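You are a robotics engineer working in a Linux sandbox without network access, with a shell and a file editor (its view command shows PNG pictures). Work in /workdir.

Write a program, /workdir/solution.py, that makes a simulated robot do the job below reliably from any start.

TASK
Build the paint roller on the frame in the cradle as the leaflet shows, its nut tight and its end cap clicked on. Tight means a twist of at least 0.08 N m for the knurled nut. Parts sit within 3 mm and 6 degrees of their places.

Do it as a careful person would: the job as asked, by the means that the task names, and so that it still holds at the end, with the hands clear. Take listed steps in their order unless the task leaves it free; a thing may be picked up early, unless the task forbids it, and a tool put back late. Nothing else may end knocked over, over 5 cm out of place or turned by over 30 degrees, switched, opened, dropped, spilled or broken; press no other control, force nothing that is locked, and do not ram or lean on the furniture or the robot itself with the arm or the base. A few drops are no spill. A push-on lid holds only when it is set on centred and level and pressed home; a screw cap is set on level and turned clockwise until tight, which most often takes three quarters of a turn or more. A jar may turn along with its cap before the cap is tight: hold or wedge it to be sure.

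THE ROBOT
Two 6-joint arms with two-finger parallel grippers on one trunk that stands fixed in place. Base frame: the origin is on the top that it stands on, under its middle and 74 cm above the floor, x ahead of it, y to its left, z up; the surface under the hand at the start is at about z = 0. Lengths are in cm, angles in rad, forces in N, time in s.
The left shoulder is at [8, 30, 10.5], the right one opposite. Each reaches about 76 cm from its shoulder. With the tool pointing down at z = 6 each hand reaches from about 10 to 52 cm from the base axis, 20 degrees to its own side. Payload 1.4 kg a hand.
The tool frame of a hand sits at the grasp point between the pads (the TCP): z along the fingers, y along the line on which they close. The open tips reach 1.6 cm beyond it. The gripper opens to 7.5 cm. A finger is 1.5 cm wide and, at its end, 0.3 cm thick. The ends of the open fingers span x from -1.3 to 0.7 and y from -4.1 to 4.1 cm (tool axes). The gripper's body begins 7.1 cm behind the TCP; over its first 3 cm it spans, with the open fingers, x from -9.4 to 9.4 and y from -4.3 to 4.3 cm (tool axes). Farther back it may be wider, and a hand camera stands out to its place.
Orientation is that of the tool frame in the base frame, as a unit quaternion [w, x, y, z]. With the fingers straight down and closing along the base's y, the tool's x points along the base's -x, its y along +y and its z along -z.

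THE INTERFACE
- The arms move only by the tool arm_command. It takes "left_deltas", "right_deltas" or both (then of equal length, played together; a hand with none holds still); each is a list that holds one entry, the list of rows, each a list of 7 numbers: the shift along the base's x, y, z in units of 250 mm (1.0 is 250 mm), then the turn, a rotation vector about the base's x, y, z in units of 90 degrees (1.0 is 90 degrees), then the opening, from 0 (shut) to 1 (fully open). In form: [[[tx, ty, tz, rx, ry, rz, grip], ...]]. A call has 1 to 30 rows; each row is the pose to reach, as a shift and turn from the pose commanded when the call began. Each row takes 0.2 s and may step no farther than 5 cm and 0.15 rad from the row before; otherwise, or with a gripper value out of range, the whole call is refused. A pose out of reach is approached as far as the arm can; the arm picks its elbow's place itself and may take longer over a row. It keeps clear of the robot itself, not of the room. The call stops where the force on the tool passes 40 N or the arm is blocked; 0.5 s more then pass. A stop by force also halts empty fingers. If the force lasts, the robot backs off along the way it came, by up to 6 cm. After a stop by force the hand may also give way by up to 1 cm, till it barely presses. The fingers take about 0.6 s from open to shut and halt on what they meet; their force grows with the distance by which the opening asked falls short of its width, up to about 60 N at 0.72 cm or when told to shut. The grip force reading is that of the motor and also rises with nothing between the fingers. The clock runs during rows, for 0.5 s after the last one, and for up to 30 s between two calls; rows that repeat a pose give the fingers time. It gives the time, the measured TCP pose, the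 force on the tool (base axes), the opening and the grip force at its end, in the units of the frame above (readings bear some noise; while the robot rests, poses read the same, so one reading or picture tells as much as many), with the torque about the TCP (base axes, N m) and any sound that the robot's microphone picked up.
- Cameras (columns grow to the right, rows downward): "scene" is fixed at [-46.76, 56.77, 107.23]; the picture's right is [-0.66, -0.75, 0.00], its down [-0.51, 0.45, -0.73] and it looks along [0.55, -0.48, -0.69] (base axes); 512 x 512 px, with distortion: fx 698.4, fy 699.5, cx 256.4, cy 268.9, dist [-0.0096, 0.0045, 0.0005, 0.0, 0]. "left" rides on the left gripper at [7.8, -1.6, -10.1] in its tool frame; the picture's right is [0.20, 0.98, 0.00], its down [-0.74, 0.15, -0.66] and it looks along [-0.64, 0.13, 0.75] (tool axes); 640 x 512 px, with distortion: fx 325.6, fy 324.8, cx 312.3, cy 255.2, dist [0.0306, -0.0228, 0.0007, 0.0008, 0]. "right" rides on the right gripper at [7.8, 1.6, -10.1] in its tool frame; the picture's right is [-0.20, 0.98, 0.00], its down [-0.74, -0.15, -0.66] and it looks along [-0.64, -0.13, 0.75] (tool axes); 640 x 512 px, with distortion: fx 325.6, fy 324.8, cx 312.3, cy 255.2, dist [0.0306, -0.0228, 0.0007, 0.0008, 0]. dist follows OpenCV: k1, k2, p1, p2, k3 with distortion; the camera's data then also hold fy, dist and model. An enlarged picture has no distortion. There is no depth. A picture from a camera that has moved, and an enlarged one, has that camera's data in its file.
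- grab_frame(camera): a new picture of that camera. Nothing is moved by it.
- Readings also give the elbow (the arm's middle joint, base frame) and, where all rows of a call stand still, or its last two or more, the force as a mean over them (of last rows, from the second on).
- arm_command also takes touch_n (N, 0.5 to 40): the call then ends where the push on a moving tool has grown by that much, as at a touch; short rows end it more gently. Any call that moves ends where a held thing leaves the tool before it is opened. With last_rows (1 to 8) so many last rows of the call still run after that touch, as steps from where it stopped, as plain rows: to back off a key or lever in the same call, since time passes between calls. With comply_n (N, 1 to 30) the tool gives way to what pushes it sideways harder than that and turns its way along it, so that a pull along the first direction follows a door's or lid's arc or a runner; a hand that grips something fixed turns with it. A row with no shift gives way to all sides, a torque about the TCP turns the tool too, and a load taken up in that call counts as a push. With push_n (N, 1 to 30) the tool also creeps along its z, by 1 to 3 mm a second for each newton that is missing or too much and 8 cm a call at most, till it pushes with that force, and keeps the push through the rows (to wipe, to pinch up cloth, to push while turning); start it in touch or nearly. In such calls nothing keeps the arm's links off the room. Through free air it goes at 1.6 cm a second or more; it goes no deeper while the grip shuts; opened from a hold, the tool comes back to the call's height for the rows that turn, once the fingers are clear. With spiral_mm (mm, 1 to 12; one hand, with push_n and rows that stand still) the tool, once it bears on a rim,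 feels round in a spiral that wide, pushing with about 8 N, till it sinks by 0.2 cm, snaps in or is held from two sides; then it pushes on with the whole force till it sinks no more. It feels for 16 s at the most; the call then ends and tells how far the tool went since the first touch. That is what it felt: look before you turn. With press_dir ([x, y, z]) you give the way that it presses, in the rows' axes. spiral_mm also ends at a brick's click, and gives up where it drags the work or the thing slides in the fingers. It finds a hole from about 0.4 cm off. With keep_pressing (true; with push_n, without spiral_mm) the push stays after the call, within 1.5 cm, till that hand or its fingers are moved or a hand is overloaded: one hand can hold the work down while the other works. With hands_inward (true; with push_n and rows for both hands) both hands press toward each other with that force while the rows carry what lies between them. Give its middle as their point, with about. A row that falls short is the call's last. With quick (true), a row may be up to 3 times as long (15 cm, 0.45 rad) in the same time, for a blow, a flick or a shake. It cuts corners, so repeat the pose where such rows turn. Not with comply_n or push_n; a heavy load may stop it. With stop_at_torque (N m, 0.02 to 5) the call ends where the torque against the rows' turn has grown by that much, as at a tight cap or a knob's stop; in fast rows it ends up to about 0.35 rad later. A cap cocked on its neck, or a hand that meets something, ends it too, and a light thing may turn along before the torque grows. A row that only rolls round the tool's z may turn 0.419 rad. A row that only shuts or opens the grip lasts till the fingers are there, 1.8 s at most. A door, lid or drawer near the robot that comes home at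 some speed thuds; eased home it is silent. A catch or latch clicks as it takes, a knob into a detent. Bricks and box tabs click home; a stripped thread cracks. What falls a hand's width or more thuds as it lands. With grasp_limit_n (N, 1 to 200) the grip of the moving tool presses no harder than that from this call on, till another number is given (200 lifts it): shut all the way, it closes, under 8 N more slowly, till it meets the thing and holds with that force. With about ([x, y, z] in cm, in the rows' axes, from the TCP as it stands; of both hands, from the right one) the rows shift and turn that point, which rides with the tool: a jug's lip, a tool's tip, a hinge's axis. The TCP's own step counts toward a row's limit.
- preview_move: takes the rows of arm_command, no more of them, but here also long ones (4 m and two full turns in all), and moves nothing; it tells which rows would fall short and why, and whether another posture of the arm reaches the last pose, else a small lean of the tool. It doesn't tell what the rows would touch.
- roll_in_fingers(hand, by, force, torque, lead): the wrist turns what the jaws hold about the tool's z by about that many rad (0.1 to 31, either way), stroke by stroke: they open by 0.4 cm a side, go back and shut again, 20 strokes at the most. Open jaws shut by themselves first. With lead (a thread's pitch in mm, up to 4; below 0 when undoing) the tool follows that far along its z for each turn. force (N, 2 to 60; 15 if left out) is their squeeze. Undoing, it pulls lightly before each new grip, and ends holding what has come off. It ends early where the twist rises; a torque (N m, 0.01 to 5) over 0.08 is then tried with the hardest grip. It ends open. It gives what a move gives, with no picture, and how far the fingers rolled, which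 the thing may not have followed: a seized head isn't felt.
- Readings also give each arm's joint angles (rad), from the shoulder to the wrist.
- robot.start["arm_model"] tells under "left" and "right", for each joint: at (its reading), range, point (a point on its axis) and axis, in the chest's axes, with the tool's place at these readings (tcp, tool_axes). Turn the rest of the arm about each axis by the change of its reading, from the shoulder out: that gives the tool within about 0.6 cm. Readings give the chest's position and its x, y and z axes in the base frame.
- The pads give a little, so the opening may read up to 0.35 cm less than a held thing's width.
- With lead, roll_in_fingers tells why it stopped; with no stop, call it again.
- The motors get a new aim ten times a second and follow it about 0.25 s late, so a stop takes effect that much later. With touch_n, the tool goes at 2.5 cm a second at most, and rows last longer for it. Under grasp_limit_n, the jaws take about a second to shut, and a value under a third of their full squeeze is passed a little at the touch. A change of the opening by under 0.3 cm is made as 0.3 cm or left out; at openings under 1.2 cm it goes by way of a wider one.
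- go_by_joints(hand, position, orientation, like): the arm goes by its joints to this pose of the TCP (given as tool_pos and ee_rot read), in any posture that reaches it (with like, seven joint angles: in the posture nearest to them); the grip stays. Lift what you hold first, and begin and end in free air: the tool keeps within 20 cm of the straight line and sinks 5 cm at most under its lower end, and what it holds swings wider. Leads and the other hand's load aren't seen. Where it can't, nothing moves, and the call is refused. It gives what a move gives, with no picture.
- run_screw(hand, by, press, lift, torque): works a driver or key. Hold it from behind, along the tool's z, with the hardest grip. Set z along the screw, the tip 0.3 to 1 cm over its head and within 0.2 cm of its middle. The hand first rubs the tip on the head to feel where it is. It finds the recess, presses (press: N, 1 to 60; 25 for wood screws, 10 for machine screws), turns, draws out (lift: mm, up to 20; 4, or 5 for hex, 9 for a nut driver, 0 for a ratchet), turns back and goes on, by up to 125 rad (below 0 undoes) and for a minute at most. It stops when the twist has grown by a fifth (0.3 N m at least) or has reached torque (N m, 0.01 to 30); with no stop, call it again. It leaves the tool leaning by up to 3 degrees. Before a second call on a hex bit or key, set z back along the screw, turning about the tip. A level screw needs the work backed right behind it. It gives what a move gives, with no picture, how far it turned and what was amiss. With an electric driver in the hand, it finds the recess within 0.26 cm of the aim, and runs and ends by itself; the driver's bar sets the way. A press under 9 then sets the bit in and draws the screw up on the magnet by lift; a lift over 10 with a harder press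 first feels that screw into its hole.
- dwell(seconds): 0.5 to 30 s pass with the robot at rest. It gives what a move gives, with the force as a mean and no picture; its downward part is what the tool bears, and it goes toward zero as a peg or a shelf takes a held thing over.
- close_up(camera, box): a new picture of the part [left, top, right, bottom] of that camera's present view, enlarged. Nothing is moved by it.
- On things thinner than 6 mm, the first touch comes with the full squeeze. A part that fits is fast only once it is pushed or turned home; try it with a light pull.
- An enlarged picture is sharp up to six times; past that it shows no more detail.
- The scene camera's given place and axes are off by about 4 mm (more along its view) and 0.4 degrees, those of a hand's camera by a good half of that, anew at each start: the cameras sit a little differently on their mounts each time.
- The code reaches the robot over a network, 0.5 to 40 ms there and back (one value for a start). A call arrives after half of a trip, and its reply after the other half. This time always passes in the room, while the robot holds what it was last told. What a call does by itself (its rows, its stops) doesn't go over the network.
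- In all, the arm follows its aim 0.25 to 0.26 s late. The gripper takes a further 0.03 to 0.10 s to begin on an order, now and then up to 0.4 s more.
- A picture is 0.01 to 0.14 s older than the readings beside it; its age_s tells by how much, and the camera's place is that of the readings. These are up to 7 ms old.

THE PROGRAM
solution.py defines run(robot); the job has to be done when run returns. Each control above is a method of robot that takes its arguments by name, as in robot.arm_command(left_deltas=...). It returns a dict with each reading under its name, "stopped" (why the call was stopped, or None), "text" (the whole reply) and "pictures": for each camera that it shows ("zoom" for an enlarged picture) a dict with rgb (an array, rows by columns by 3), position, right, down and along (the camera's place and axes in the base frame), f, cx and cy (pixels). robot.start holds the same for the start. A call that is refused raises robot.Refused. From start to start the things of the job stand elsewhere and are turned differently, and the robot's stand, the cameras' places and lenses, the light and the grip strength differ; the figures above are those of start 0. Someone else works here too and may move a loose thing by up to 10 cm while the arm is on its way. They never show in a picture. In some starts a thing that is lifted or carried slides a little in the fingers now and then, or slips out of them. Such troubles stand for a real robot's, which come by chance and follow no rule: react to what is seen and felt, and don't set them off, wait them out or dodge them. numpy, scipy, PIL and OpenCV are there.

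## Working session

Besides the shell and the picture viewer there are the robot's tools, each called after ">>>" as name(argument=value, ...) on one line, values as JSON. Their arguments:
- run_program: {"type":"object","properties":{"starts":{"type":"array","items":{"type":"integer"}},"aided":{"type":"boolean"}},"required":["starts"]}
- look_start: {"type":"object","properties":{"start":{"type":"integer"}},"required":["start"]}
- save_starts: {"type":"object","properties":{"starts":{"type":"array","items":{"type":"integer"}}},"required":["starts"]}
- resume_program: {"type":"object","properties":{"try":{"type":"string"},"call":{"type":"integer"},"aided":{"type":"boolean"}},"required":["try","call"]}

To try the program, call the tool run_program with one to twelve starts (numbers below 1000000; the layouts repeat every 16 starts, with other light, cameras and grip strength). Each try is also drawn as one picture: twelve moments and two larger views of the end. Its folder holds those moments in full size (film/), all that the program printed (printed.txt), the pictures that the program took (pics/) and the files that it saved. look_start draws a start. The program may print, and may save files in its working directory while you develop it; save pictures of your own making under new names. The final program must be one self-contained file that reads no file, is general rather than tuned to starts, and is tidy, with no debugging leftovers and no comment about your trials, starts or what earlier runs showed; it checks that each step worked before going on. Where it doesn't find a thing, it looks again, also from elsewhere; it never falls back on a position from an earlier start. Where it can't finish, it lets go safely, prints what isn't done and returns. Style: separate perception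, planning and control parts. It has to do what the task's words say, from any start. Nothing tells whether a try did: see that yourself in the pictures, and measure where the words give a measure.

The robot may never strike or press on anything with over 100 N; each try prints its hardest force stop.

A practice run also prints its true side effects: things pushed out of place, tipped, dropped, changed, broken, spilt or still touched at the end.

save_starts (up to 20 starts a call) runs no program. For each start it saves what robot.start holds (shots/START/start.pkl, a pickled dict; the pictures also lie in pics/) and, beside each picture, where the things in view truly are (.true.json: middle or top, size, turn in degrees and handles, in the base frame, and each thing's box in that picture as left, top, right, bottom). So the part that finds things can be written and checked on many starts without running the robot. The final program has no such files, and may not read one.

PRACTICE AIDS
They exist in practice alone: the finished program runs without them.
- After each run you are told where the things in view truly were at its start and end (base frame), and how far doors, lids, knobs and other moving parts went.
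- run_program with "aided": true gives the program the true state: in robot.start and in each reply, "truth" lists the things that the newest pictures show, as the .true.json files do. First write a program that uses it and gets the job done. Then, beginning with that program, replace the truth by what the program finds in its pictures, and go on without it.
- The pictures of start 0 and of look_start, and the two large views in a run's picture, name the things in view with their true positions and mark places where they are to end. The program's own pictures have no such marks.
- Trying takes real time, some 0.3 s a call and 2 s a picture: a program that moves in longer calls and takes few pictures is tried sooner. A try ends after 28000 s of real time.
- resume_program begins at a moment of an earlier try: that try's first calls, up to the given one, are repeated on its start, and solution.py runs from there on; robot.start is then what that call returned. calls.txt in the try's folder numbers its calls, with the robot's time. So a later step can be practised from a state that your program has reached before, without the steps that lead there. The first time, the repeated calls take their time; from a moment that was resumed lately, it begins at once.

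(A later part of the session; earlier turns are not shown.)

View /tmp/a.png

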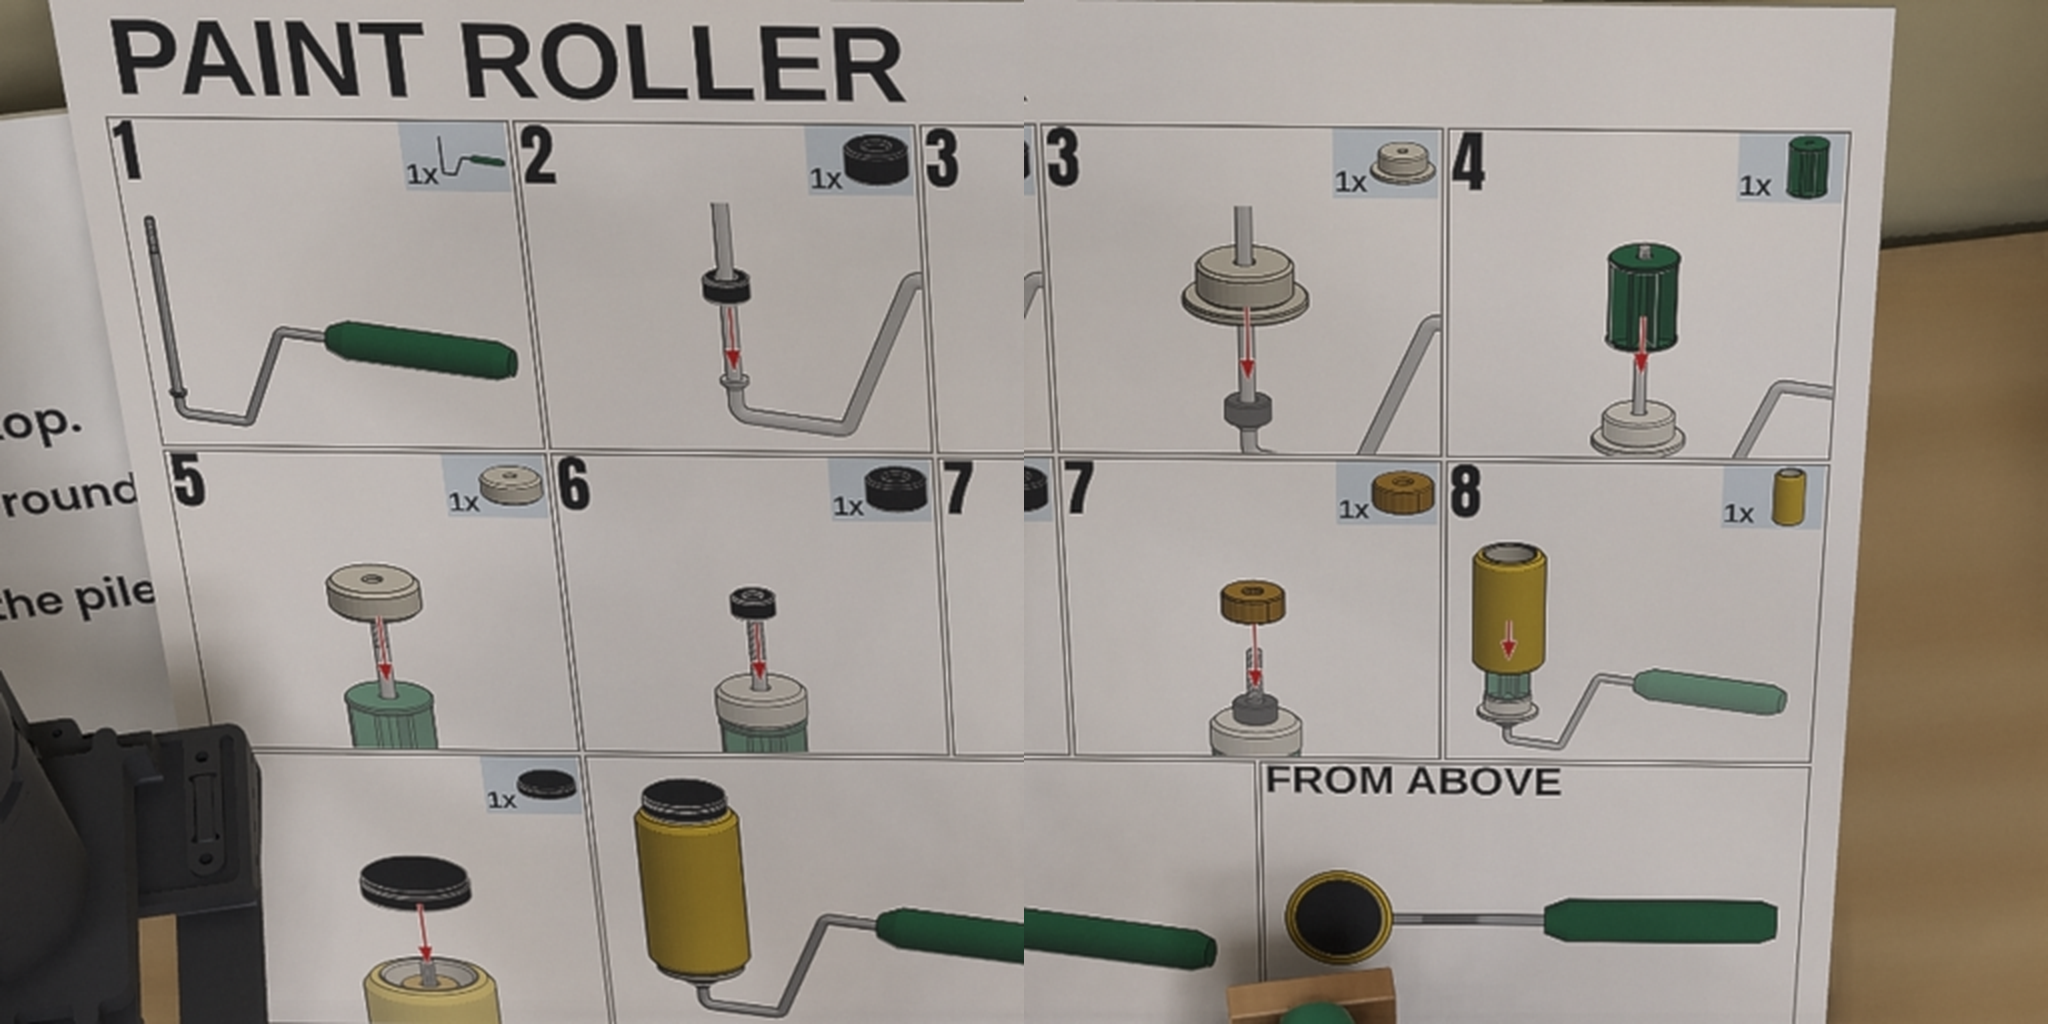

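View /tmp/b.png

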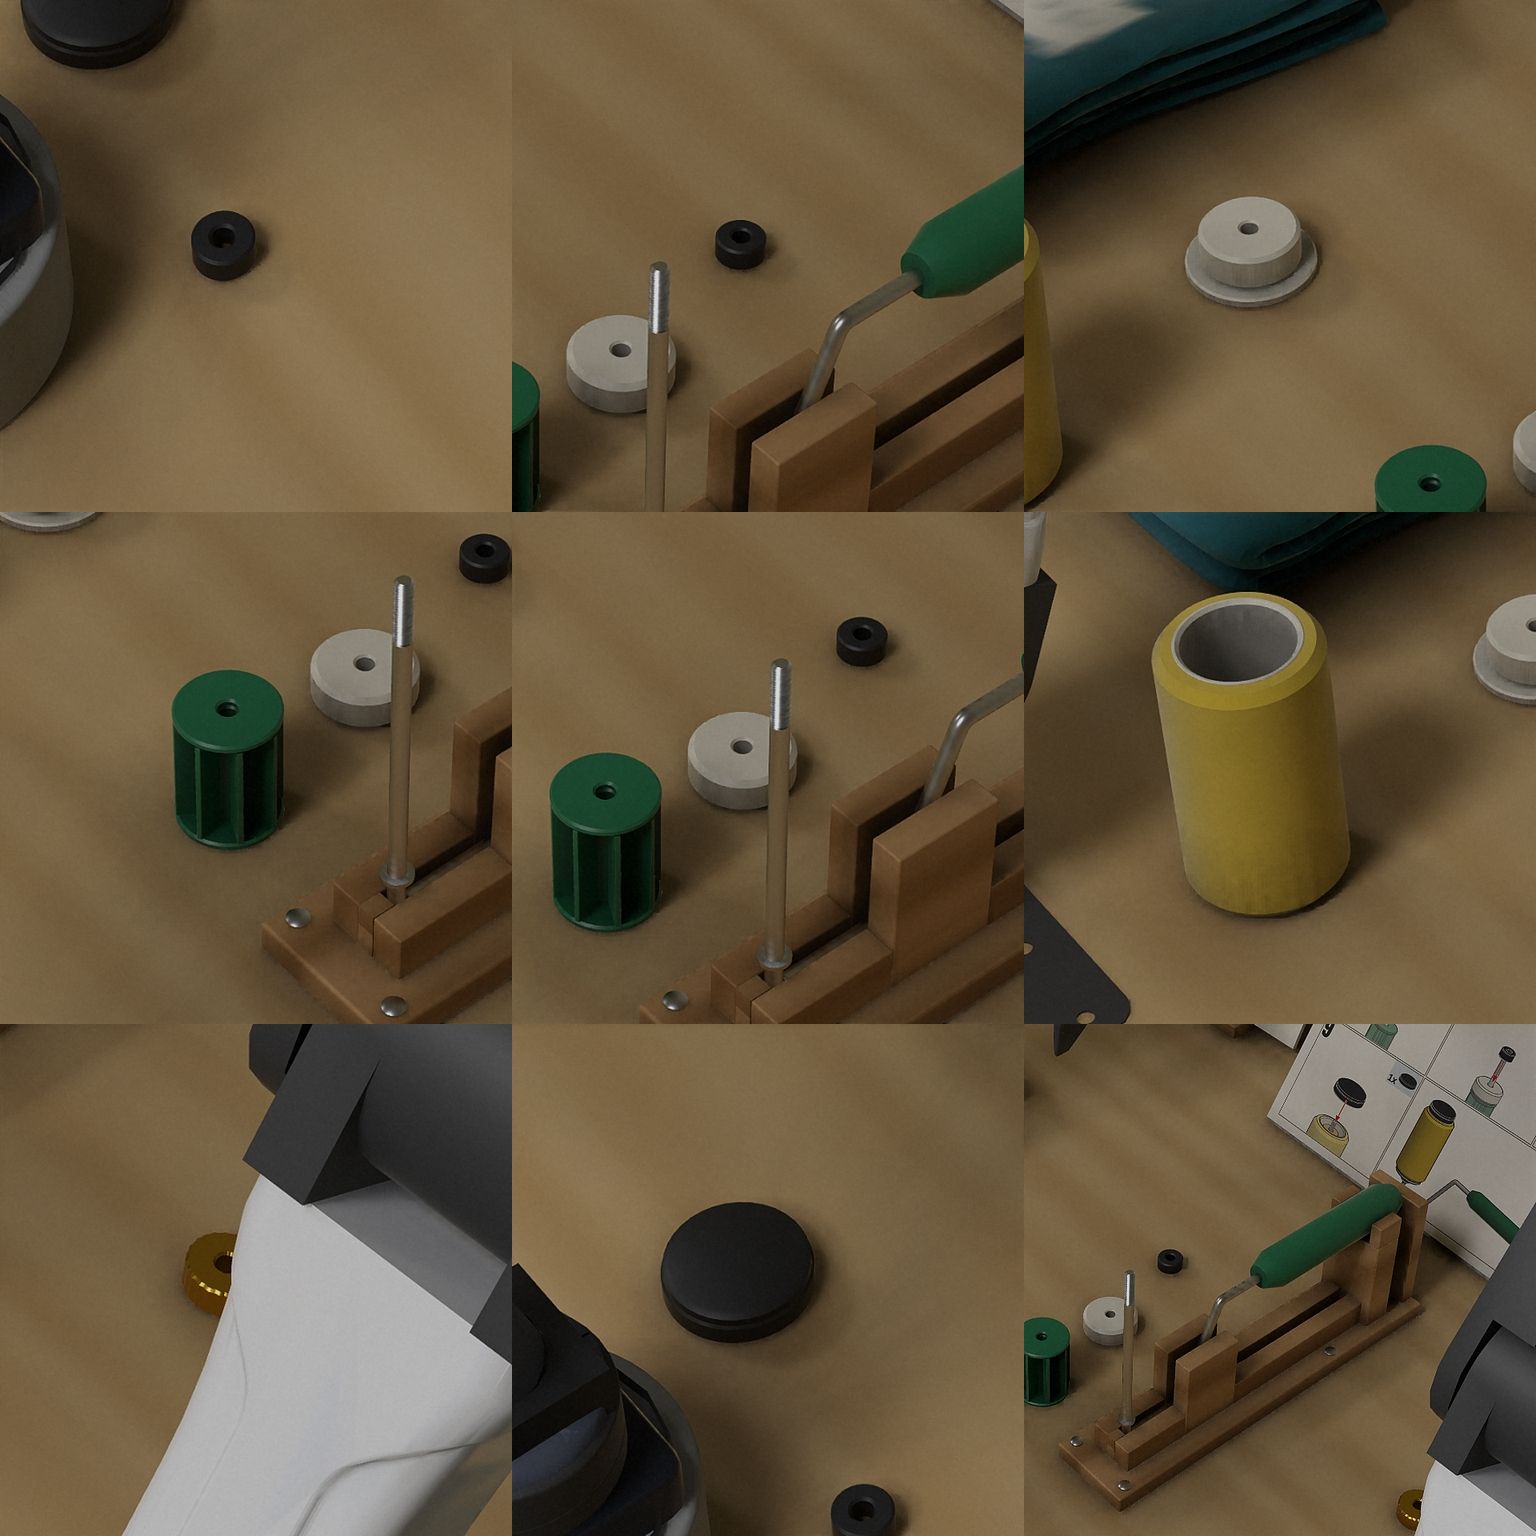

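```bash
cd /workdir; sed -i "s/if t\['size'\]\[0\]>6: continue/if t['size'][0]>6 or 'box' not in t: continue/" /tmp/e.py; python3 /tmp/e.py
```

```text
0 right ['flanged  (601,90) d(1.3,-20.7)']
0 scene ['spindle  (182,406) d(2.6,-0.7)', 'spindle  (168,328) d(3.0,0.3)', 'flanged  (222,274) d(3.3,1.3)']
1 left ['spindle  (30,52) d(-12.0,-18.2)']
1 right ['knurled  (601,-13) d(-1.0,28.4)']
1 scene ['spindle  (224,411) d(-6.0,-1.8)', 'spindle  (289,287) d(-4.9,-1.6)', 'flanged  (221,273) d(-4.6,-1.0)']
2 right ['flanged  (604,8) d(-4.8,8.3)', 'roller e (365,114) d(2.8,-4.5)']
2 scene ['spindle  (300,354) d(-3.6,-1.0)', 'spindle  (126,403) d(-4.1,-1.2)', 'flanged  (320,248) d(-3.7,0.1)']
3 left ['flanged  (7,-47) d(21.5,54.0)']
3 right ['spindle  (336,44) d(-19.6,-3.9)', 'knurled  (665,100) d(-28.4,-37.6)']
3 scene ['spindle  (350,294) d(0.1,-3.9)', 'spindle  (366,194) d(0.3,-3.9)', 'flanged  (175,252) d(0.6,-2.6)']
4 left ['roller c (65,166) d(-14.3,-5.2)']
4 right ['spindle  (277,-44) d(21.6,35.9)']
4 scene ['spindle  (190,278) d(1.5,-0.3)', 'spindle  (400,394) d(2.2,0.8)', 'flanged  (219,312) d(2.3,1.3)']
5 left ['spindle  (185,15) d(-6.9,13.6)', 'plain ro (-21,82) d(21.5,20.6)']
5 right ['roller e (401,122) d(1.0,-13.2)']
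5 scene ['spindle  (159,309) d(3.1,1.4)', 'spindle  (343,220) d(3.2,0.8)', 'flanged  (306,336) d(2.4,2.5)']
6 left ['spindle  (149,163) d(-6.8,-15.7)']
6 right ['knurled  (635,84) d(-1.5,-17.4)']
6 scene ['spindle  (130,247) d(1.6,-5.0)', 'spindle  (282,262) d(3.4,-4.5)', 'flanged  (159,310) d(2.2,-3.3)']
7 left ['spindle  (4,63) d(-0.9,-12.6)']
7 right ['spindle  (500,57) d(-1.7,10.7)', 'plain ro (616,52) d(-7.6,14.5)']
7 scene ['spindle  (342,195) d(-1.4,3.3)', 'spindle  (208,186) d(-2.1,2.8)', 'flanged  (228,312) d(-2.3,3.4)']
8 left ['plain ro (26,145) d(-9.8,-15.9)', 'roller s (200,157) d(-17.1,-6.3)']
8 scene ['spindle  (330,381) d(-2.6,1.4)', 'spindle  (210,369) d(-3.5,2.0)', 'flanged  (208,296) d(-3.8,2.1)']
9 left ['flanged  (126,19) d(4.8,3.5)']
9 right ['spindle  (680,37) d(-37.1,14.4)', 'knurled  (539,15) d(-17.8,14.5)']
9 scene ['spindle  (315,364) d(-5.2,1.1)', 'spindle  (257,293) d(-4.7,1.6)', 'roller c (286,402) d(-4.5,1.1)']
10 left ['spindle  (146,189) d(-2.4,0.8)']
10 scene ['spindle  (145,236) d(-3.5,-2.0)', 'spindle  (296,253) d(-3.4,-2.3)', 'flanged  (177,298) d(-3.3,-0.1)']
11 left ['flanged  (111,4) d(12.4,9.7)', 'roller s (85,194) d(-5.5,-5.8)']
11 right ['roller e (483,142) d(3.6,2.2)']
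11 scene ['spindle  (159,296) d(0.2,0.6)', 'spindle  (292,223) d(1.0,-0.0)', 'flanged  (159,230) d(1.6,1.0)']
12 left ['plain ro (58,136) d(-1.0,19.1)']
12 right ['knurled  (655,62) d(-15.9,-35.4)', 'roller e (301,-11) d(-17.3,26.5)']
12 scene ['spindle  (191,254) d(5.0,7.5)', 'spindle  (320,323) d(4.9,8.4)', 'flanged  (269,401) d(4.8,10.8)']
13 left ['spindle  (106,171) d(4.3,-16.5)', 'roller s (18,14) d(36.8,28.9)']
13 right ['knurled  (377,172) d(-6.4,-0.8)']
13 scene ['spindle  (302,233) d(-0.8,-2.3)', 'spindle  (248,358) d(-0.6,-2.2)', 'flanged  (207,260) d(-0.3,-1.0)']
14 left ['roller c (17,117) d(7.3,15.4)']
14 right ['roller e (520,32) d(8.5,2.4)']
14 scene ['spindle  (197,396) d(7.6,-1.9)', 'spindle  (302,290) d(6.6,-1.6)', 'flanged  (147,409) d(14.4,-2.0)']
15 left ['flanged  (205,73) d(-3.0,-12.3)', 'roller s (-29,97) d(54.5,-4.4)']
15 scene ['spindle  (366,276) d(-3.0,5.9)', 'spindle  (176,369) d(-3.0,7.2)', 'flanged  (119,262) d(-2.1,7.7)']
```

```bash
cd /workdir; cat > dev/base0.py <<'EOF'
import numpy as np, pickle, json, math
from scipy.spatial.transform import Rotation as Rot
np.set_printoptions(precision=3,suppress=True,linewidth=160)
BASE={'left':np.array([6.,30.]),'right':np.array([6.,-30.])}
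def orient(yaw,tilt):
    down=np.diag([-1.,1.,-1.])
    return Rot.from_euler('z',yaw).as_matrix()@Rot.from_euler('y',-tilt).as_matrix()@down
def radial(h,p): return math.atan2(p[1]-BASE[h][1],p[0]-BASE[h][0])
class A:
    def __init__(s,robot):
        s.r=robot; s.last=robot.start; s.grip={'left':1.,'right':1.}
        s.truth=robot.start.get('truth')
    def pose(s,h):
        q=s.last[h+'_ee_rot']
        return np.array(s.last[h+'_tool_pos']),Rot.from_quat([q[1],q[2],q[3],q[0]]).as_matrix()
    def upd(s,r):
        if 'left_tool_pos' in r: s.last=r
        if 'truth' in r: s.truth=r['truth']
        return r
    def delta(s,h,dp,rv=(0,0,0),grip=None,step=3.,hold=0,n=None,**kw):
        dp=np.array(dp,float); rv=np.array(rv,float)
        if grip is not None: s.grip[h]=grip
        if n is None: n=max(1,int(np.ceil(max(np.linalg.norm(dp)/step,np.linalg.norm(rv)/0.12))))
        rows=[[*(dp*i/n/25),*(rv*i/n/(np.pi/2)),s.grip[h]] for i in range(1,n+1)]
        rows+= [rows[-1]]*hold
        return s.upd(s.r.arm_command(**{h+'_deltas':[[[float(x) for x in r] for r in rows]]},**kw))
    def goto(s,h,p,R,it=1,**kw):
        for i in range(it):
            p0,R0=s.pose(h)
            r=s.delta(h,np.array(p)-p0,Rot.from_matrix(R@R0.T).as_rotvec(),**kw)
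            p1,R1=s.pose(h)
            print(h,'err',p1-p,np.degrees(Rot.from_matrix(R1@R.T).as_rotvec()),'F',r[h+'_ft_force'],'t',r['t'],r['stopped'],list(r.get('pictures',{})))
        return r
EOF
cat dev/base0.py > solution.py; cat >> solution.py <<'EOF'
def run(robot):
    a=A(robot)
    S=np.array([24.9,1.0,16.4])
    d=math.radians
    a.goto('left',[34,22,22],orient(radial('left',[34,22]),d(25)),it=1)
    a.goto('right',[34,-22,22],orient(radial('right',[34,-22]),d(25)),it=1)
    r=a.goto('left',S+[0,0,4],orient(radial('left',S),d(22)),it=4)
    print(r['text'])
    u=S[:2]-BASE['right']; u/=np.linalg.norm(u)
    a.goto('right',S+[-u[0]*9,-u[1]*9,3],orient(radial('right',S),d(30)),it=2)
    for c in ('scene','left','right'): robot.grab_frame(camera=c)
    for ax in range(3):
        for sg in (1,1,1,1,1,-1,-1,-1,-1,-1):
            p0,R0=a.pose('left')
            dp=np.zeros(3); dp[ax]=0.1*sg
            r=a.delta('left',dp)
            p1,R1=a.pose('left')
            print(ax,sg,p1-p0,np.degrees(Rot.from_matrix(R1@R0.T).as_rotvec()),r['left_ft_force'],r['left_joint angles'],r['t'])
    for g in (0.5,0.24,0):
        r=a.delta('left',[0,0,0],grip=g,hold=2); print(r['left_width'],r['left_grasp_force'],r['t'])
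        robot.grab_frame(camera='left')
    robot.grab_frame(camera='right')
    p0,R0=a.pose('left')
    for z in (15,16,17,18):
        R=orient(radial('left',S),0)
        rv=Rot.from_matrix(R@R0.T).as_rotvec()
        r=robot.preview_move(left_deltas=[[[*((np.array([S[0],S[1],z])-p0)/25),*(rv/(np.pi/2)),0]]])
        print(z,r)
EOF
```

```text
(no output)
```

>>> run_program(starts=[0])

```text
start 0: the program ran to its end; ended at 36 s after 52 calls; force stops 0; side effects: none; picture: runs/003_start0/film.png
truly, at the start (base frame, cm): spindle collar middle [19.7, 16.4, 0.5], turned 11.0 degrees; spindle collar middle [36.9, 7.0, 0.5], turned 168.0 degrees; flanged roller hub middle [41.7, -11.3, 0.9], turned -9.0 degrees; roller cage middle [9.2, 3.6, 2.4], turned -167.0 degrees; plain roller hub middle [9.5, -8.4, 0.7], turned 111.0 degrees; roller sleeve middle [26.9, 20.6, 5.1], turned -8.0 degrees; knurled nut middle [20.1, 9.8, 0.6], turned -65.0 degrees; roller end cap middle [24.4, -11.2, 0.6], turned -60.0 degrees; folded teal t-shirt middle [33.7, 42.5, 3.1], turned -89.0 degrees; folded teal t-shirt middle [34.0, 42.9, 1.0], turned -91.0 degrees; roller frame middle [36.2, 1.0, 9.3], turned 0.0 degrees; leaflet middle [64.0, 3.4, 13.3], turned -87.0 degrees
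truly, at the end (base frame, cm): spindle collar middle [19.7, 16.4, 0.5], turned 11.0 degrees; spindle collar middle [36.9, 7.0, 0.5], turned 168.0 degrees; flanged roller hub middle [41.7, -11.3, 0.9], turned -9.0 degrees; roller cage middle [9.2, 3.6, 2.4], turned -167.0 degrees; plain roller hub middle [9.5, -8.4, 0.7], turned 111.0 degrees; roller sleeve middle [26.9, 20.6, 5.1], turned -8.0 degrees; knurled nut middle [20.1, 9.8, 0.6], turned -65.0 degrees; roller end cap middle [24.4, -11.2, 0.6], turned -60.0 degrees; roller frame middle [36.2, 1.0, 9.3], turned 0.0 degrees; leaflet middle [64.0, 3.4, 13.3], turned -87.0 degrees; folded teal t-shirt middle [33.7, 42.5, 3.1], turned -89.0 degrees; folded teal t-shirt middle [34.0, 42.9, 1.0], turned -91.0 degrees
03 -0.07] [-0.254  0.017 -0.014] [-6.5, 7.2, 2.8] [0.993, 0.138, 0.0, 1.353, 1.426, 1.541, -0.063] 30.7
2 -1 [-0.02 -0.04 -0.05] [ 0.057  0.098 -0.007] [-7.0, 7.8, 3.3] [0.993, 0.138, 0.0, 1.354, 1.424, 1.539, -0.061] 31.4
2 -1 [-0.07 -0.06 -0.12] [-0.193  0.097 -0.177] [-7.1, 7.7, 4.5] [0.995, 0.136, 0.0, 1.361, 1.417, 1.536, -0.061] 32.1
3.74 2.7 33.5
1.85 0.1 34.8
0.0 41.3 36.2
15 {'stopped': None, 'text': 'left hand would fall short: row 1 (row 1: the arm would meet the other arm; short by 6.3 cm and 0.244 rad; no clear posture reaches the last pose from here; it does with the tool turned by [-0.157, 0.209, -0.035] rad about the base axes)', 'left hand would fall short': 'row 1 (row 1: the arm would meet the other arm; short by 6.3 cm and 0.244 rad; no clear posture reaches the last pose from here; it does with the tool turned by [-0.157, 0.209, -0.035] rad about the base axes)', 'pictures': {}}
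16 {'stopped': None, 'text': 'left hand would fall short: row 1 (row 1: the arm would meet the other arm; short by 5.5 cm and 0.244 rad; no clear posture reaches the last pose from here; it does with the tool turned by [-0.157, 0.209, -0.035] rad about the base axes)', 'left hand would fall short': 'row 1 (row 1: the arm would meet the other arm; short by 5.5 cm and 0.244 rad; no clear posture reaches the last pose from here; it does with the tool turned by [-0.157, 0.209, -0.035] rad about the base axes)', 'pictures': {}}
17 {'stopped': None, 'text': 'left hand would fall short: row 1 (row 1: the arm would meet the other arm; short by 4.9 cm and 0.244 rad; no clear posture reaches the last pose from here; it does with the tool turned by [-0.157, 0.209, -0.035] rad about the base axes)', 'left hand would fall short': 'row 1 (row 1: the arm would meet the other arm; short by 4.9 cm and 0.244 rad; no clear posture reaches the last pose from here; it does with the tool turned by [-0.157, 0.209, -0.035] rad about the base axes)', 'pictures': {}}
18 {'stopped': None, 'text': 'left hand would fall short: row 1 (row 1: the arm would meet the other arm; short by 4.4 cm and 0.244 rad; no clear posture reaches the last pose from here; it does with the tool turned by [-0.262, 0.035, -0.035] rad about the base axes)', 'left hand would fall short': 'row 1 (row 1: the arm would meet the other arm; short by 4.4 cm and 0.244 rad; no clear posture reaches the last pose from here; it does with the tool turned by [-0.262, 0.035, -0.035] rad about the base axes)', 'pictures': {}}
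```

```bash
cd /workdir; cut -c1-220 runs/003_start0/printed.txt | head -62; ls runs/003_start0/pics/*.png; cat > dev/mont.py <<'EOF'
import sys
from PIL import Image, ImageDraw
def mont(files,out,cols=3,size=None):
    ims=[Image.open(f).convert('RGB') for f in files]
    if size: ims=[i.resize((int(i.width*size),int(i.height*size)),Image.LANCZOS) for i in ims]
    w=max(i.width for i in ims); h=max(i.height for i in ims)
    rows=(len(ims)+cols-1)//cols
    m=Image.new('RGB',(w*min(cols,len(ims)),h*rows))
    for k,i in enumerate(ims):
        ImageDraw.Draw(i).text((3,3),'/'.join(files[k].split('/')[-3:]).replace('/pics',''),fill=(255,0,255))
        m.paste(i,((k%cols)*w,(k//cols)*h))
    m.save(out)
if __name__=='__main__':
    mont(sys.argv[4:],sys.argv[1],int(sys.argv[2]),float(sys.argv[3]))
EOF
python3 dev/mont.py /tmp/a.png 3 1 $(ls runs/003_start0/pics/*.png | tail -7)
```

```text
left err [-0.33 -0.09 -0.11] [-0.293  1.013 -0.174] F [1.0, 0.0, 0.8] t 1.6 None []
right err [-0.35 -0.02 -0.16] [ 0.339  1.044 -0.063] F [0.4, -0.1, 1.3] t 3.1 None []
left err [0.16 0.09 0.2 ] [-0.116 -0.687  0.689] F [-0.6, 1.6, -1.6] t 5.2 None []
left err [0.14 0.01 0.  ] [-0.018 -0.406  0.235] F [-1.4, 0.7, -2.2] t 6.0 None []
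left err [ 0.02 -0.1   0.  ] [-0.106  0.001 -0.204] F [-0.3, -0.3, 0.6] t 6.7 None []
left err [-0.02  0.01 -0.12] [ 0.037  0.076 -0.043] F [1.6, -1.8, 2.1] t 7.4 None []
t: 7.4
left_tool_pos: [24.88, 1.01, 20.28]
left_ee_rot: [0.167, 0.468, 0.863, -0.091]
left_ft_force: [1.6, -1.8, 2.1]
left_moment: [0.02, -0.02, 0.02]
left_width: 7.49
left_grasp_force: 0.0
left_joint angles: [0.993, 0.14, 0.0, 1.367, 1.253, 1.571, -0.002]
left_elbow: [9.1, 25.3, 36.6]
right_tool_pos: [33.77, -21.99, 21.87]
right_ee_rot: [0.209, -0.134, 0.968, 0.034]
right_ft_force: [0.8, 0.2, -0.1]
right_moment: [0.01, 0.05, -0.04]
right_width: 7.49
right_grasp_force: 0.0
right_joint angles: [0.274, -0.101, 0.0, 1.557, 1.26, 1.559, 0.0]
right_elbow: [5.31, -30.23, 36.78]
left joints allow a turn about the tool's z of: [2.094, -2.094]
chest position: [-0.0, -0.01, 10.5]
chest axes: [[1.0, 0.0, 0.0], [0.0, 1.0, 0.0], [0.0, 0.0, 1.0]]
right err [ 4.365 -5.566  0.61 ] [ -4.076  -2.073 -16.773] F [11.3, -8.3, 1.4] t 9.2 None []
right err [ 4.275 -5.466  0.59 ] [ -4.197  -2.142 -16.696] F [10.9, -10.7, -0.4] t 10.0 None []
0 1 [-0.02  0.03  0.  ] [0. 0. 0.] [-9.5, 9.2, 2.7] [0.997, 0.131, 0.0, 1.368, 1.405, 1.539, -0.052] 10.8
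0 1 [ 0.03  0.02 -0.02] [ 0.167  0.033 -0.095] [-10.0, 9.2, 2.8] [0.995, 0.131, 0.0, 1.37, 1.405, 1.538, -0.054] 11.5
0 1 [0.09 0.   0.  ] [-0.193  0.096 -0.178] [-11.6, 9.5, 1.3] [0.991, 0.133, 0.0, 1.37, 1.405, 1.532, -0.061] 12.3
0 1 [ 0.1  -0.01 -0.02] [ 0.028  0.246 -0.125] [-11.4, 12.3, -1.4] [0.99, 0.136, 0.0, 1.367, 1.405, 1.531, -0.068] 13.1
0 1 [ 0.04  0.01 -0.03] [ 0.074  0.052 -0.418] [-12.4, 11.1, 0.5] [0.986, 0.14, 0.0, 1.363, 1.408, 1.527, -0.075] 13.8
0 -1 [-0.02 -0.01  0.  ] [0. 0. 0.] [-11.0, 10.6, 1.7] [0.986, 0.138, 0.0, 1.363, 1.408, 1.527, -0.075] 14.6
0 -1 [-0.05 -0.03  0.02] [ 0.058  0.098 -0.008] [-7.7, 9.6, 4.1] [0.988, 0.138, 0.0, 1.363, 1.408, 1.527, -0.075] 15.3
0 -1 [-0.13  0.04 -0.05] [-0.101  0.077  0.145] [-7.3, 7.8, 4.0] [0.991, 0.134, 0.0, 1.37, 1.407, 1.527, -0.068] 16.0
0 -1 [-0.04 -0.01  0.01] [ 0.027 -0.129  0.273] [-6.1, 9.5, 2.3] [0.993, 0.133, 0.0, 1.37, 1.407, 1.529, -0.065] 16.8
0 -1 [-0.01  0.    0.  ] [0. 0. 0.] [-7.6, 8.5, 3.3] [0.993, 0.133, 0.0, 1.37, 1.407, 1.529, -0.063] 17.5
1 1 [ 0.02 -0.01 -0.03] [-0.221 -0.15  -0.052] [-6.3, 6.9, 3.8] [0.993, 0.131, 0.0, 1.375, 1.401, 1.529, -0.063] 18.2
1 1 [0.   0.04 0.02] [0.008 0.011 0.058] [-7.9, 6.5, 2.5] [0.991, 0.127, 0.0, 1.377, 1.4, 1.529, -0.063] 19.0
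1 1 [ 0.03 -0.06 -0.04] [-0.388 -0.182  0.043] [-7.0, 6.2, 2.8] [0.991, 0.122, 0.0, 1.386, 1.389, 1.529, -0.063] 19.7
1 1 [0.02 0.04 0.04] [0. 0. 0.] [-8.0, 6.1, 2.5] [0.99, 0.12, 0.0, 1.388, 1.389, 1.529, -0.063] 20.4
1 1 [-0.01  0.07  0.01] [-0.216 -0.119  0.161] [-7.2, 5.5, 3.3] [0.99, 0.117, 0.0, 1.389, 1.388, 1.529, -0.063] 21.2
1 -1 [0.03 0.   0.  ] [0. 0. 0.] [-7.7, 7.6, 1.4] [0.99, 0.117, 0.0, 1.389, 1.388, 1.529, -0.063] 21.9
1 -1 [-0.01 -0.01  0.  ] [0.156 0.041 0.003] [-9.8, 11.5, -2.6] [0.99, 0.119, 0.0, 1.386, 1.391, 1.529, -0.063] 22.6
1 -1 [-0.02 -0.01  0.01] [ 0.003 -0.02  -0.156] [-9.1, 12.0, -1.8] [0.99, 0.12, 0.0, 1.386, 1.393, 1.529, -0.063] 23.4
1 -1 [-0.02  0.01  0.01] [ 0.262 -0.005  0.072] [-7.3, 11.4, -0.1] [0.991, 0.124, 0.0, 1.381, 1.396, 1.532, -0.063] 24.1
1 -1 [ 0.   -0.03 -0.03] [0.156 0.041 0.003] [-9.3, 12.9, -0.8] [0.993, 0.126, 0.0, 1.379, 1.398, 1.532, -0.063] 24.8
2 1 [-0.01  0.04  0.03] [ 0.369  0.18  -0.002] [-10.7, 13.3, -0.8] [0.993, 0.131, 0.0, 1.372, 1.407, 1.532, -0.063] 25.6
2 1 [-0.01  0.01  0.06] [-0.03   0.148 -0.117] [-9.3, 13.0, -3.2] [0.993, 0.133, 0.0, 1.368, 1.41, 1.532, -0.063] 26.3
2 1 [-0.01  0.03  0.11] [0.41  0.024 0.017] [-8.7, 13.3, -3.5] [0.993, 0.138, 0.0, 1.356, 1.422, 1.536, -0.063] 27.0
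2 1 [0.04 0.07 0.13] [ 0.041 -0.156  0.018] [-8.8, 12.4, -4.8] [0.993, 0.138, 0.0, 1.353, 1.426, 1.539, -0.063] 27.7
2 1 [0.06 0.04 0.06] [ 0.302 -0.162  0.089] [-8.4, 12.3, -3.9] [0.993, 0.14, 0.0, 1.346, 1.433, 1.543, -0.063] 28.5
2 -1 [ 0.    0.02 -0.01] [-0.011  0.007  0.098] [-7.0, 8.9, 1.7] [0.993, 0.14, 0.0, 1.347, 1.433, 1.543, -0.063] 29.2
2 -1 [0. 0. 0.] [0. 0. 0.] [-6.9, 8.8, 1.3] [0.993, 0.14, 0.0, 1.347, 1.433, 1.543, -0.063] 29.9
2 -1 [-0.03 -0.03 -0.07] [-0.254  0.017 -0.014] [-6.5, 7.2, 2.8] [0.993, 0.138, 0.0, 1.353, 1.426, 1.541, -0.063] 30.7
2 -1 [-0.02 -0.04 -0.05] [ 0.057  0.098 -0.007] [-7.0, 7.8, 3.3] [0.993, 0.138, 0.0, 1.354, 1.424, 1.539, -0.061] 31.4
2 -1 [-0.07 -0.06 -0.12] [-0.193  0.097 -0.177] [-7.1, 7.7, 4.5] [0.995, 0.136, 0.0, 1.361, 1.417, 1.536, -0.061] 32.1
3.74 2.7 33.5
1.85 0.1 34.8
0.0 41.3 36.2
15 {'stopped': None, 'text': 'left hand would fall short: row 1 (row 1: the arm would meet the other arm; short by 6.3 cm and 0.244 rad; no clear posture reaches the last pose from here; it does with the tool turned by [
runs/003_start0/pics/000_left.png
runs/003_start0/pics/000_right.png
runs/003_start0/pics/000_scene.png
runs/003_start0/pics/010_scene.png
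runs/003_start0/pics/011_left.png
runs/003_start0/pics/012_right.png
runs/003_start0/pics/048_left.png
runs/003_start0/pics/050_left.png
runs/003_start0/pics/053_left.png
runs/003_start0/pics/054_right.png
```

View /tmp/a.png

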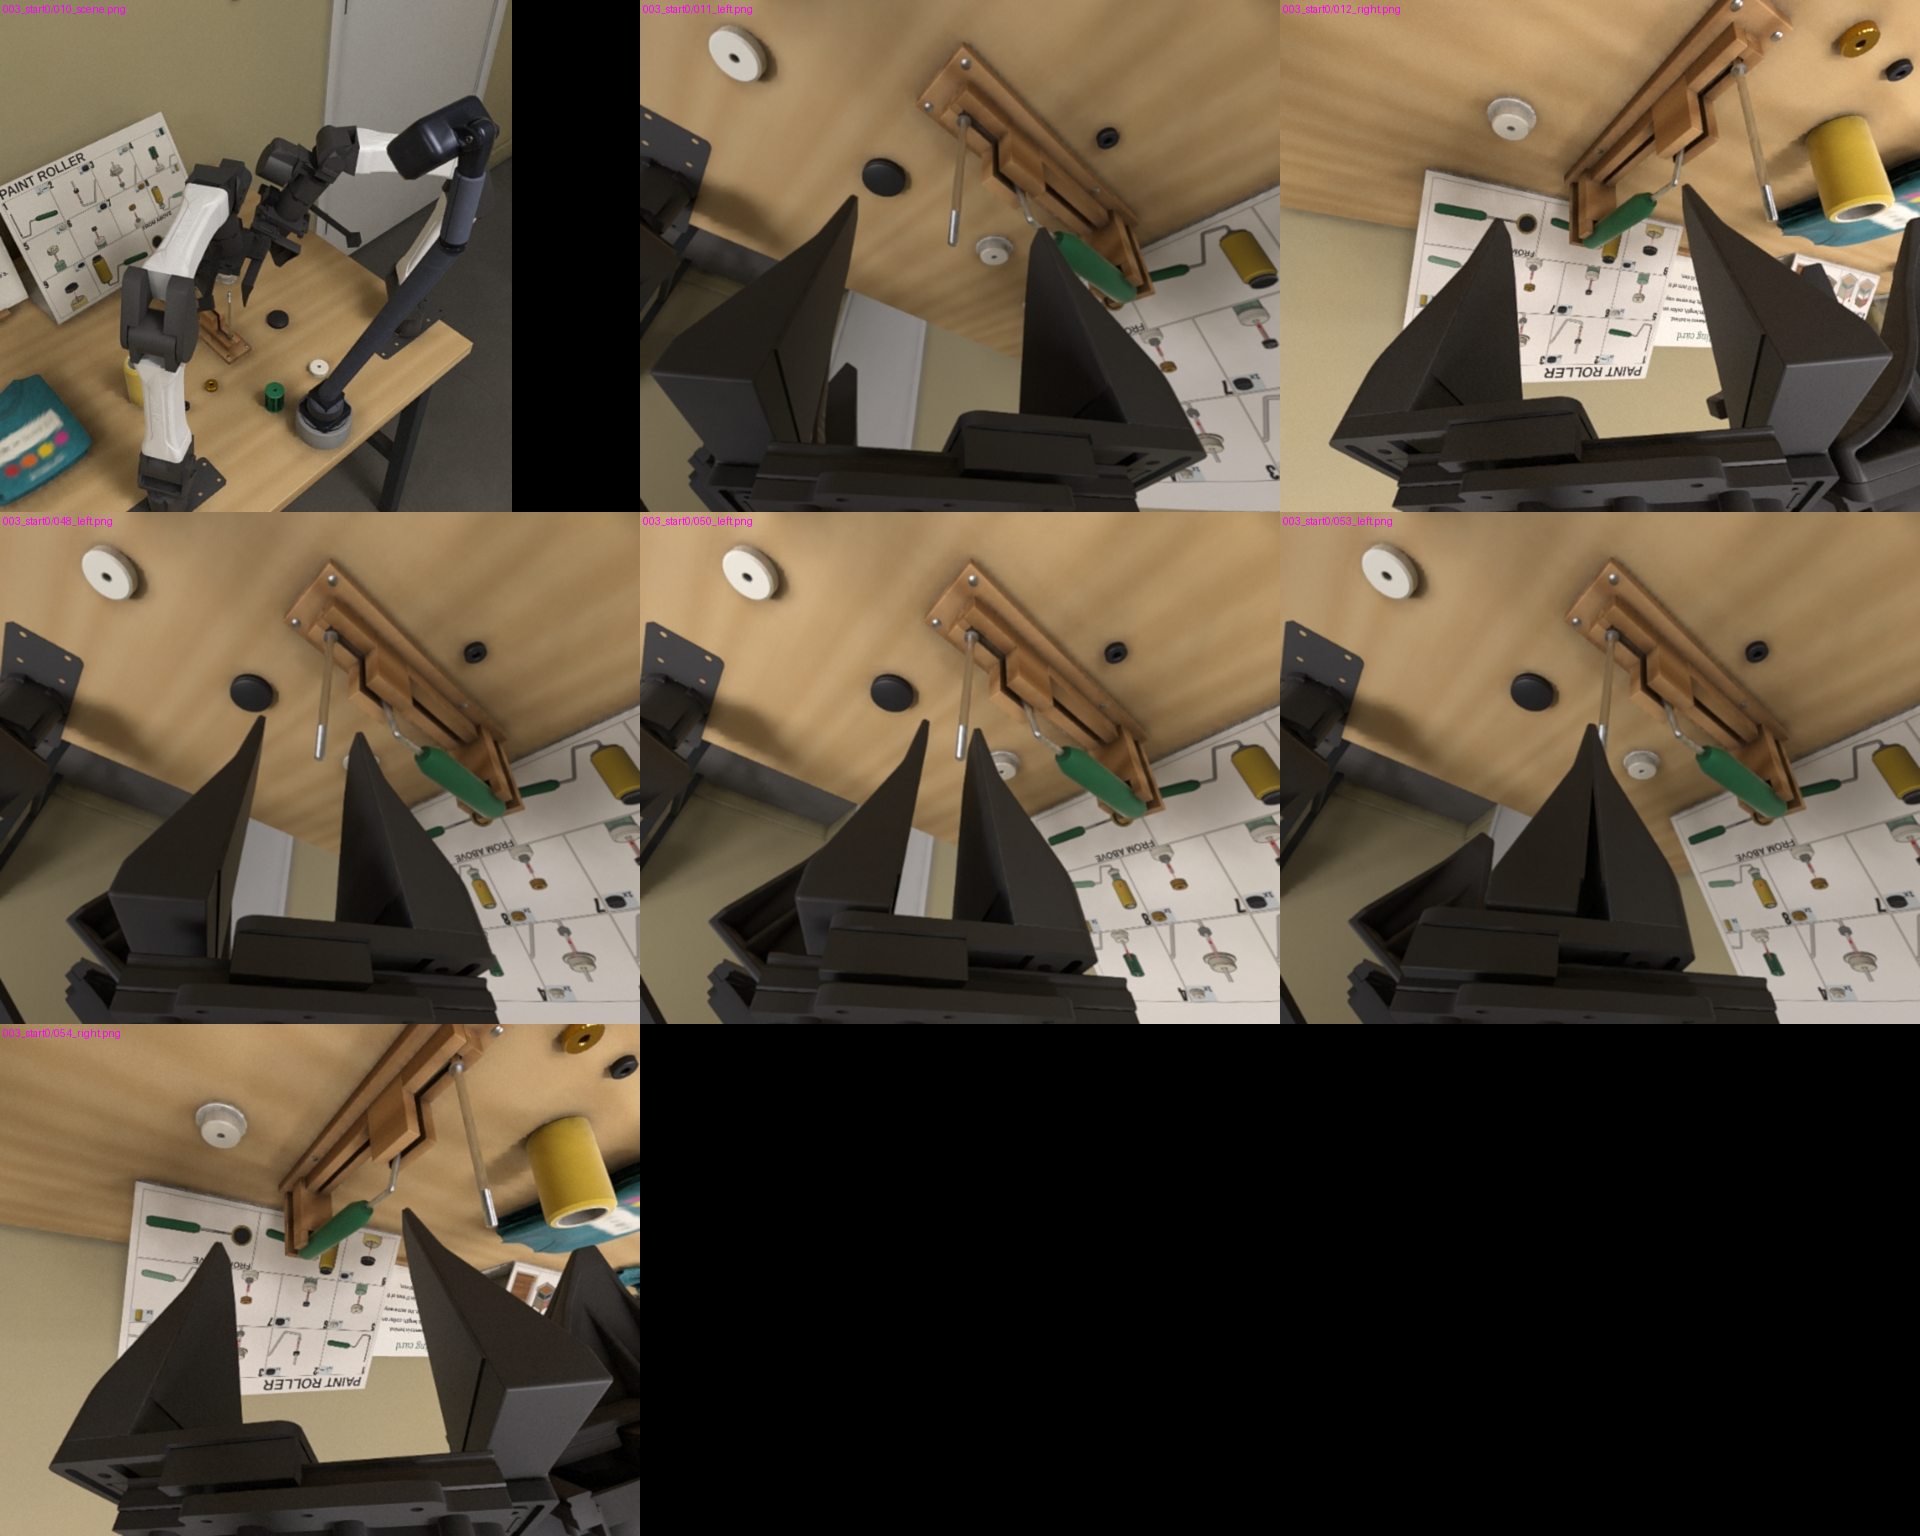

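```bash
cd /workdir
cat dev/base0.py > solution.py; cat >> solution.py <<'EOF'
def run(robot):
    a=A(robot)
    S=np.array([24.9,1.0,16.4])
    d=math.radians
    log=[]
    def shot(c,box=None):
        r=robot.grab_frame(camera=c) if box is None else robot.close_up(camera=c,box=box)
        p=list(r['pictures'].values())[0]
        log.append(dict(cam=c,box=box,pic=p,read={k:v for k,v in a.last.items() if k not in('pictures',)},truth=r.get('truth')))
    park={'left':[22,42,25],'right':[22,-42,25]}
    for h in park: a.goto(h,park[h],orient(radial(h,park[h]),d(25)))
    shot('scene')
    p=robot.start['pictures']['scene']
    def proj(P):
        q=np.array(P)-p['position']; z=q@p['along']
        return p['cx']+p['f']*(q@p['right'])/z, p['cy']+p['f']*(q@p['down'])/z
    for P in ([27,1,7],[43,1,5]):
        u,v=proj(P); shot('scene',[int(u-55),int(v-55),int(u+55),int(v+55)])
    for h,sg in (('left',1),('right',-1)):
        a.goto(h,[28,sg*18,24],orient(radial(h,[28,sg*18]),d(25)))
        shot(h)
        for off,yaw,tilt in (([0,0,5],0,22),([0,0,5],40,22),([0,0,5],-40,22),([0,0,10],0,35),([10,0,3],0,22),([14,sg*6,0],-sg*30,22),([-7,0,4],0,15),([0,0,3.5],0,14),([0,0,5],0,22)):
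            P=S+off
            a.goto(h,P,orient(radial(h,P)+d(yaw),d(tilt)),it=2)
            shot(h)
            if off==[0,0,5] and yaw==0 and len(log)%2==0 or off==[0,0,3.5]:
                shot(h,[220,20,480,280])
        shot(h,[260,160,380,280])
        for g in (0.5,0.24,0):
            a.delta(h,[0,0,0],grip=g,hold=2); shot(h)
        shot(h,[260,160,380,280])
        a.goto(h,[28,sg*18,24],orient(radial(h,[28,sg*18]),d(25)),grip=1)
        a.goto(h,park[h],orient(radial(h,park[h]),d(25)))
    pickle.dump(log,open('log.pkl','wb'))
EOF
```

```text
(no output)
```

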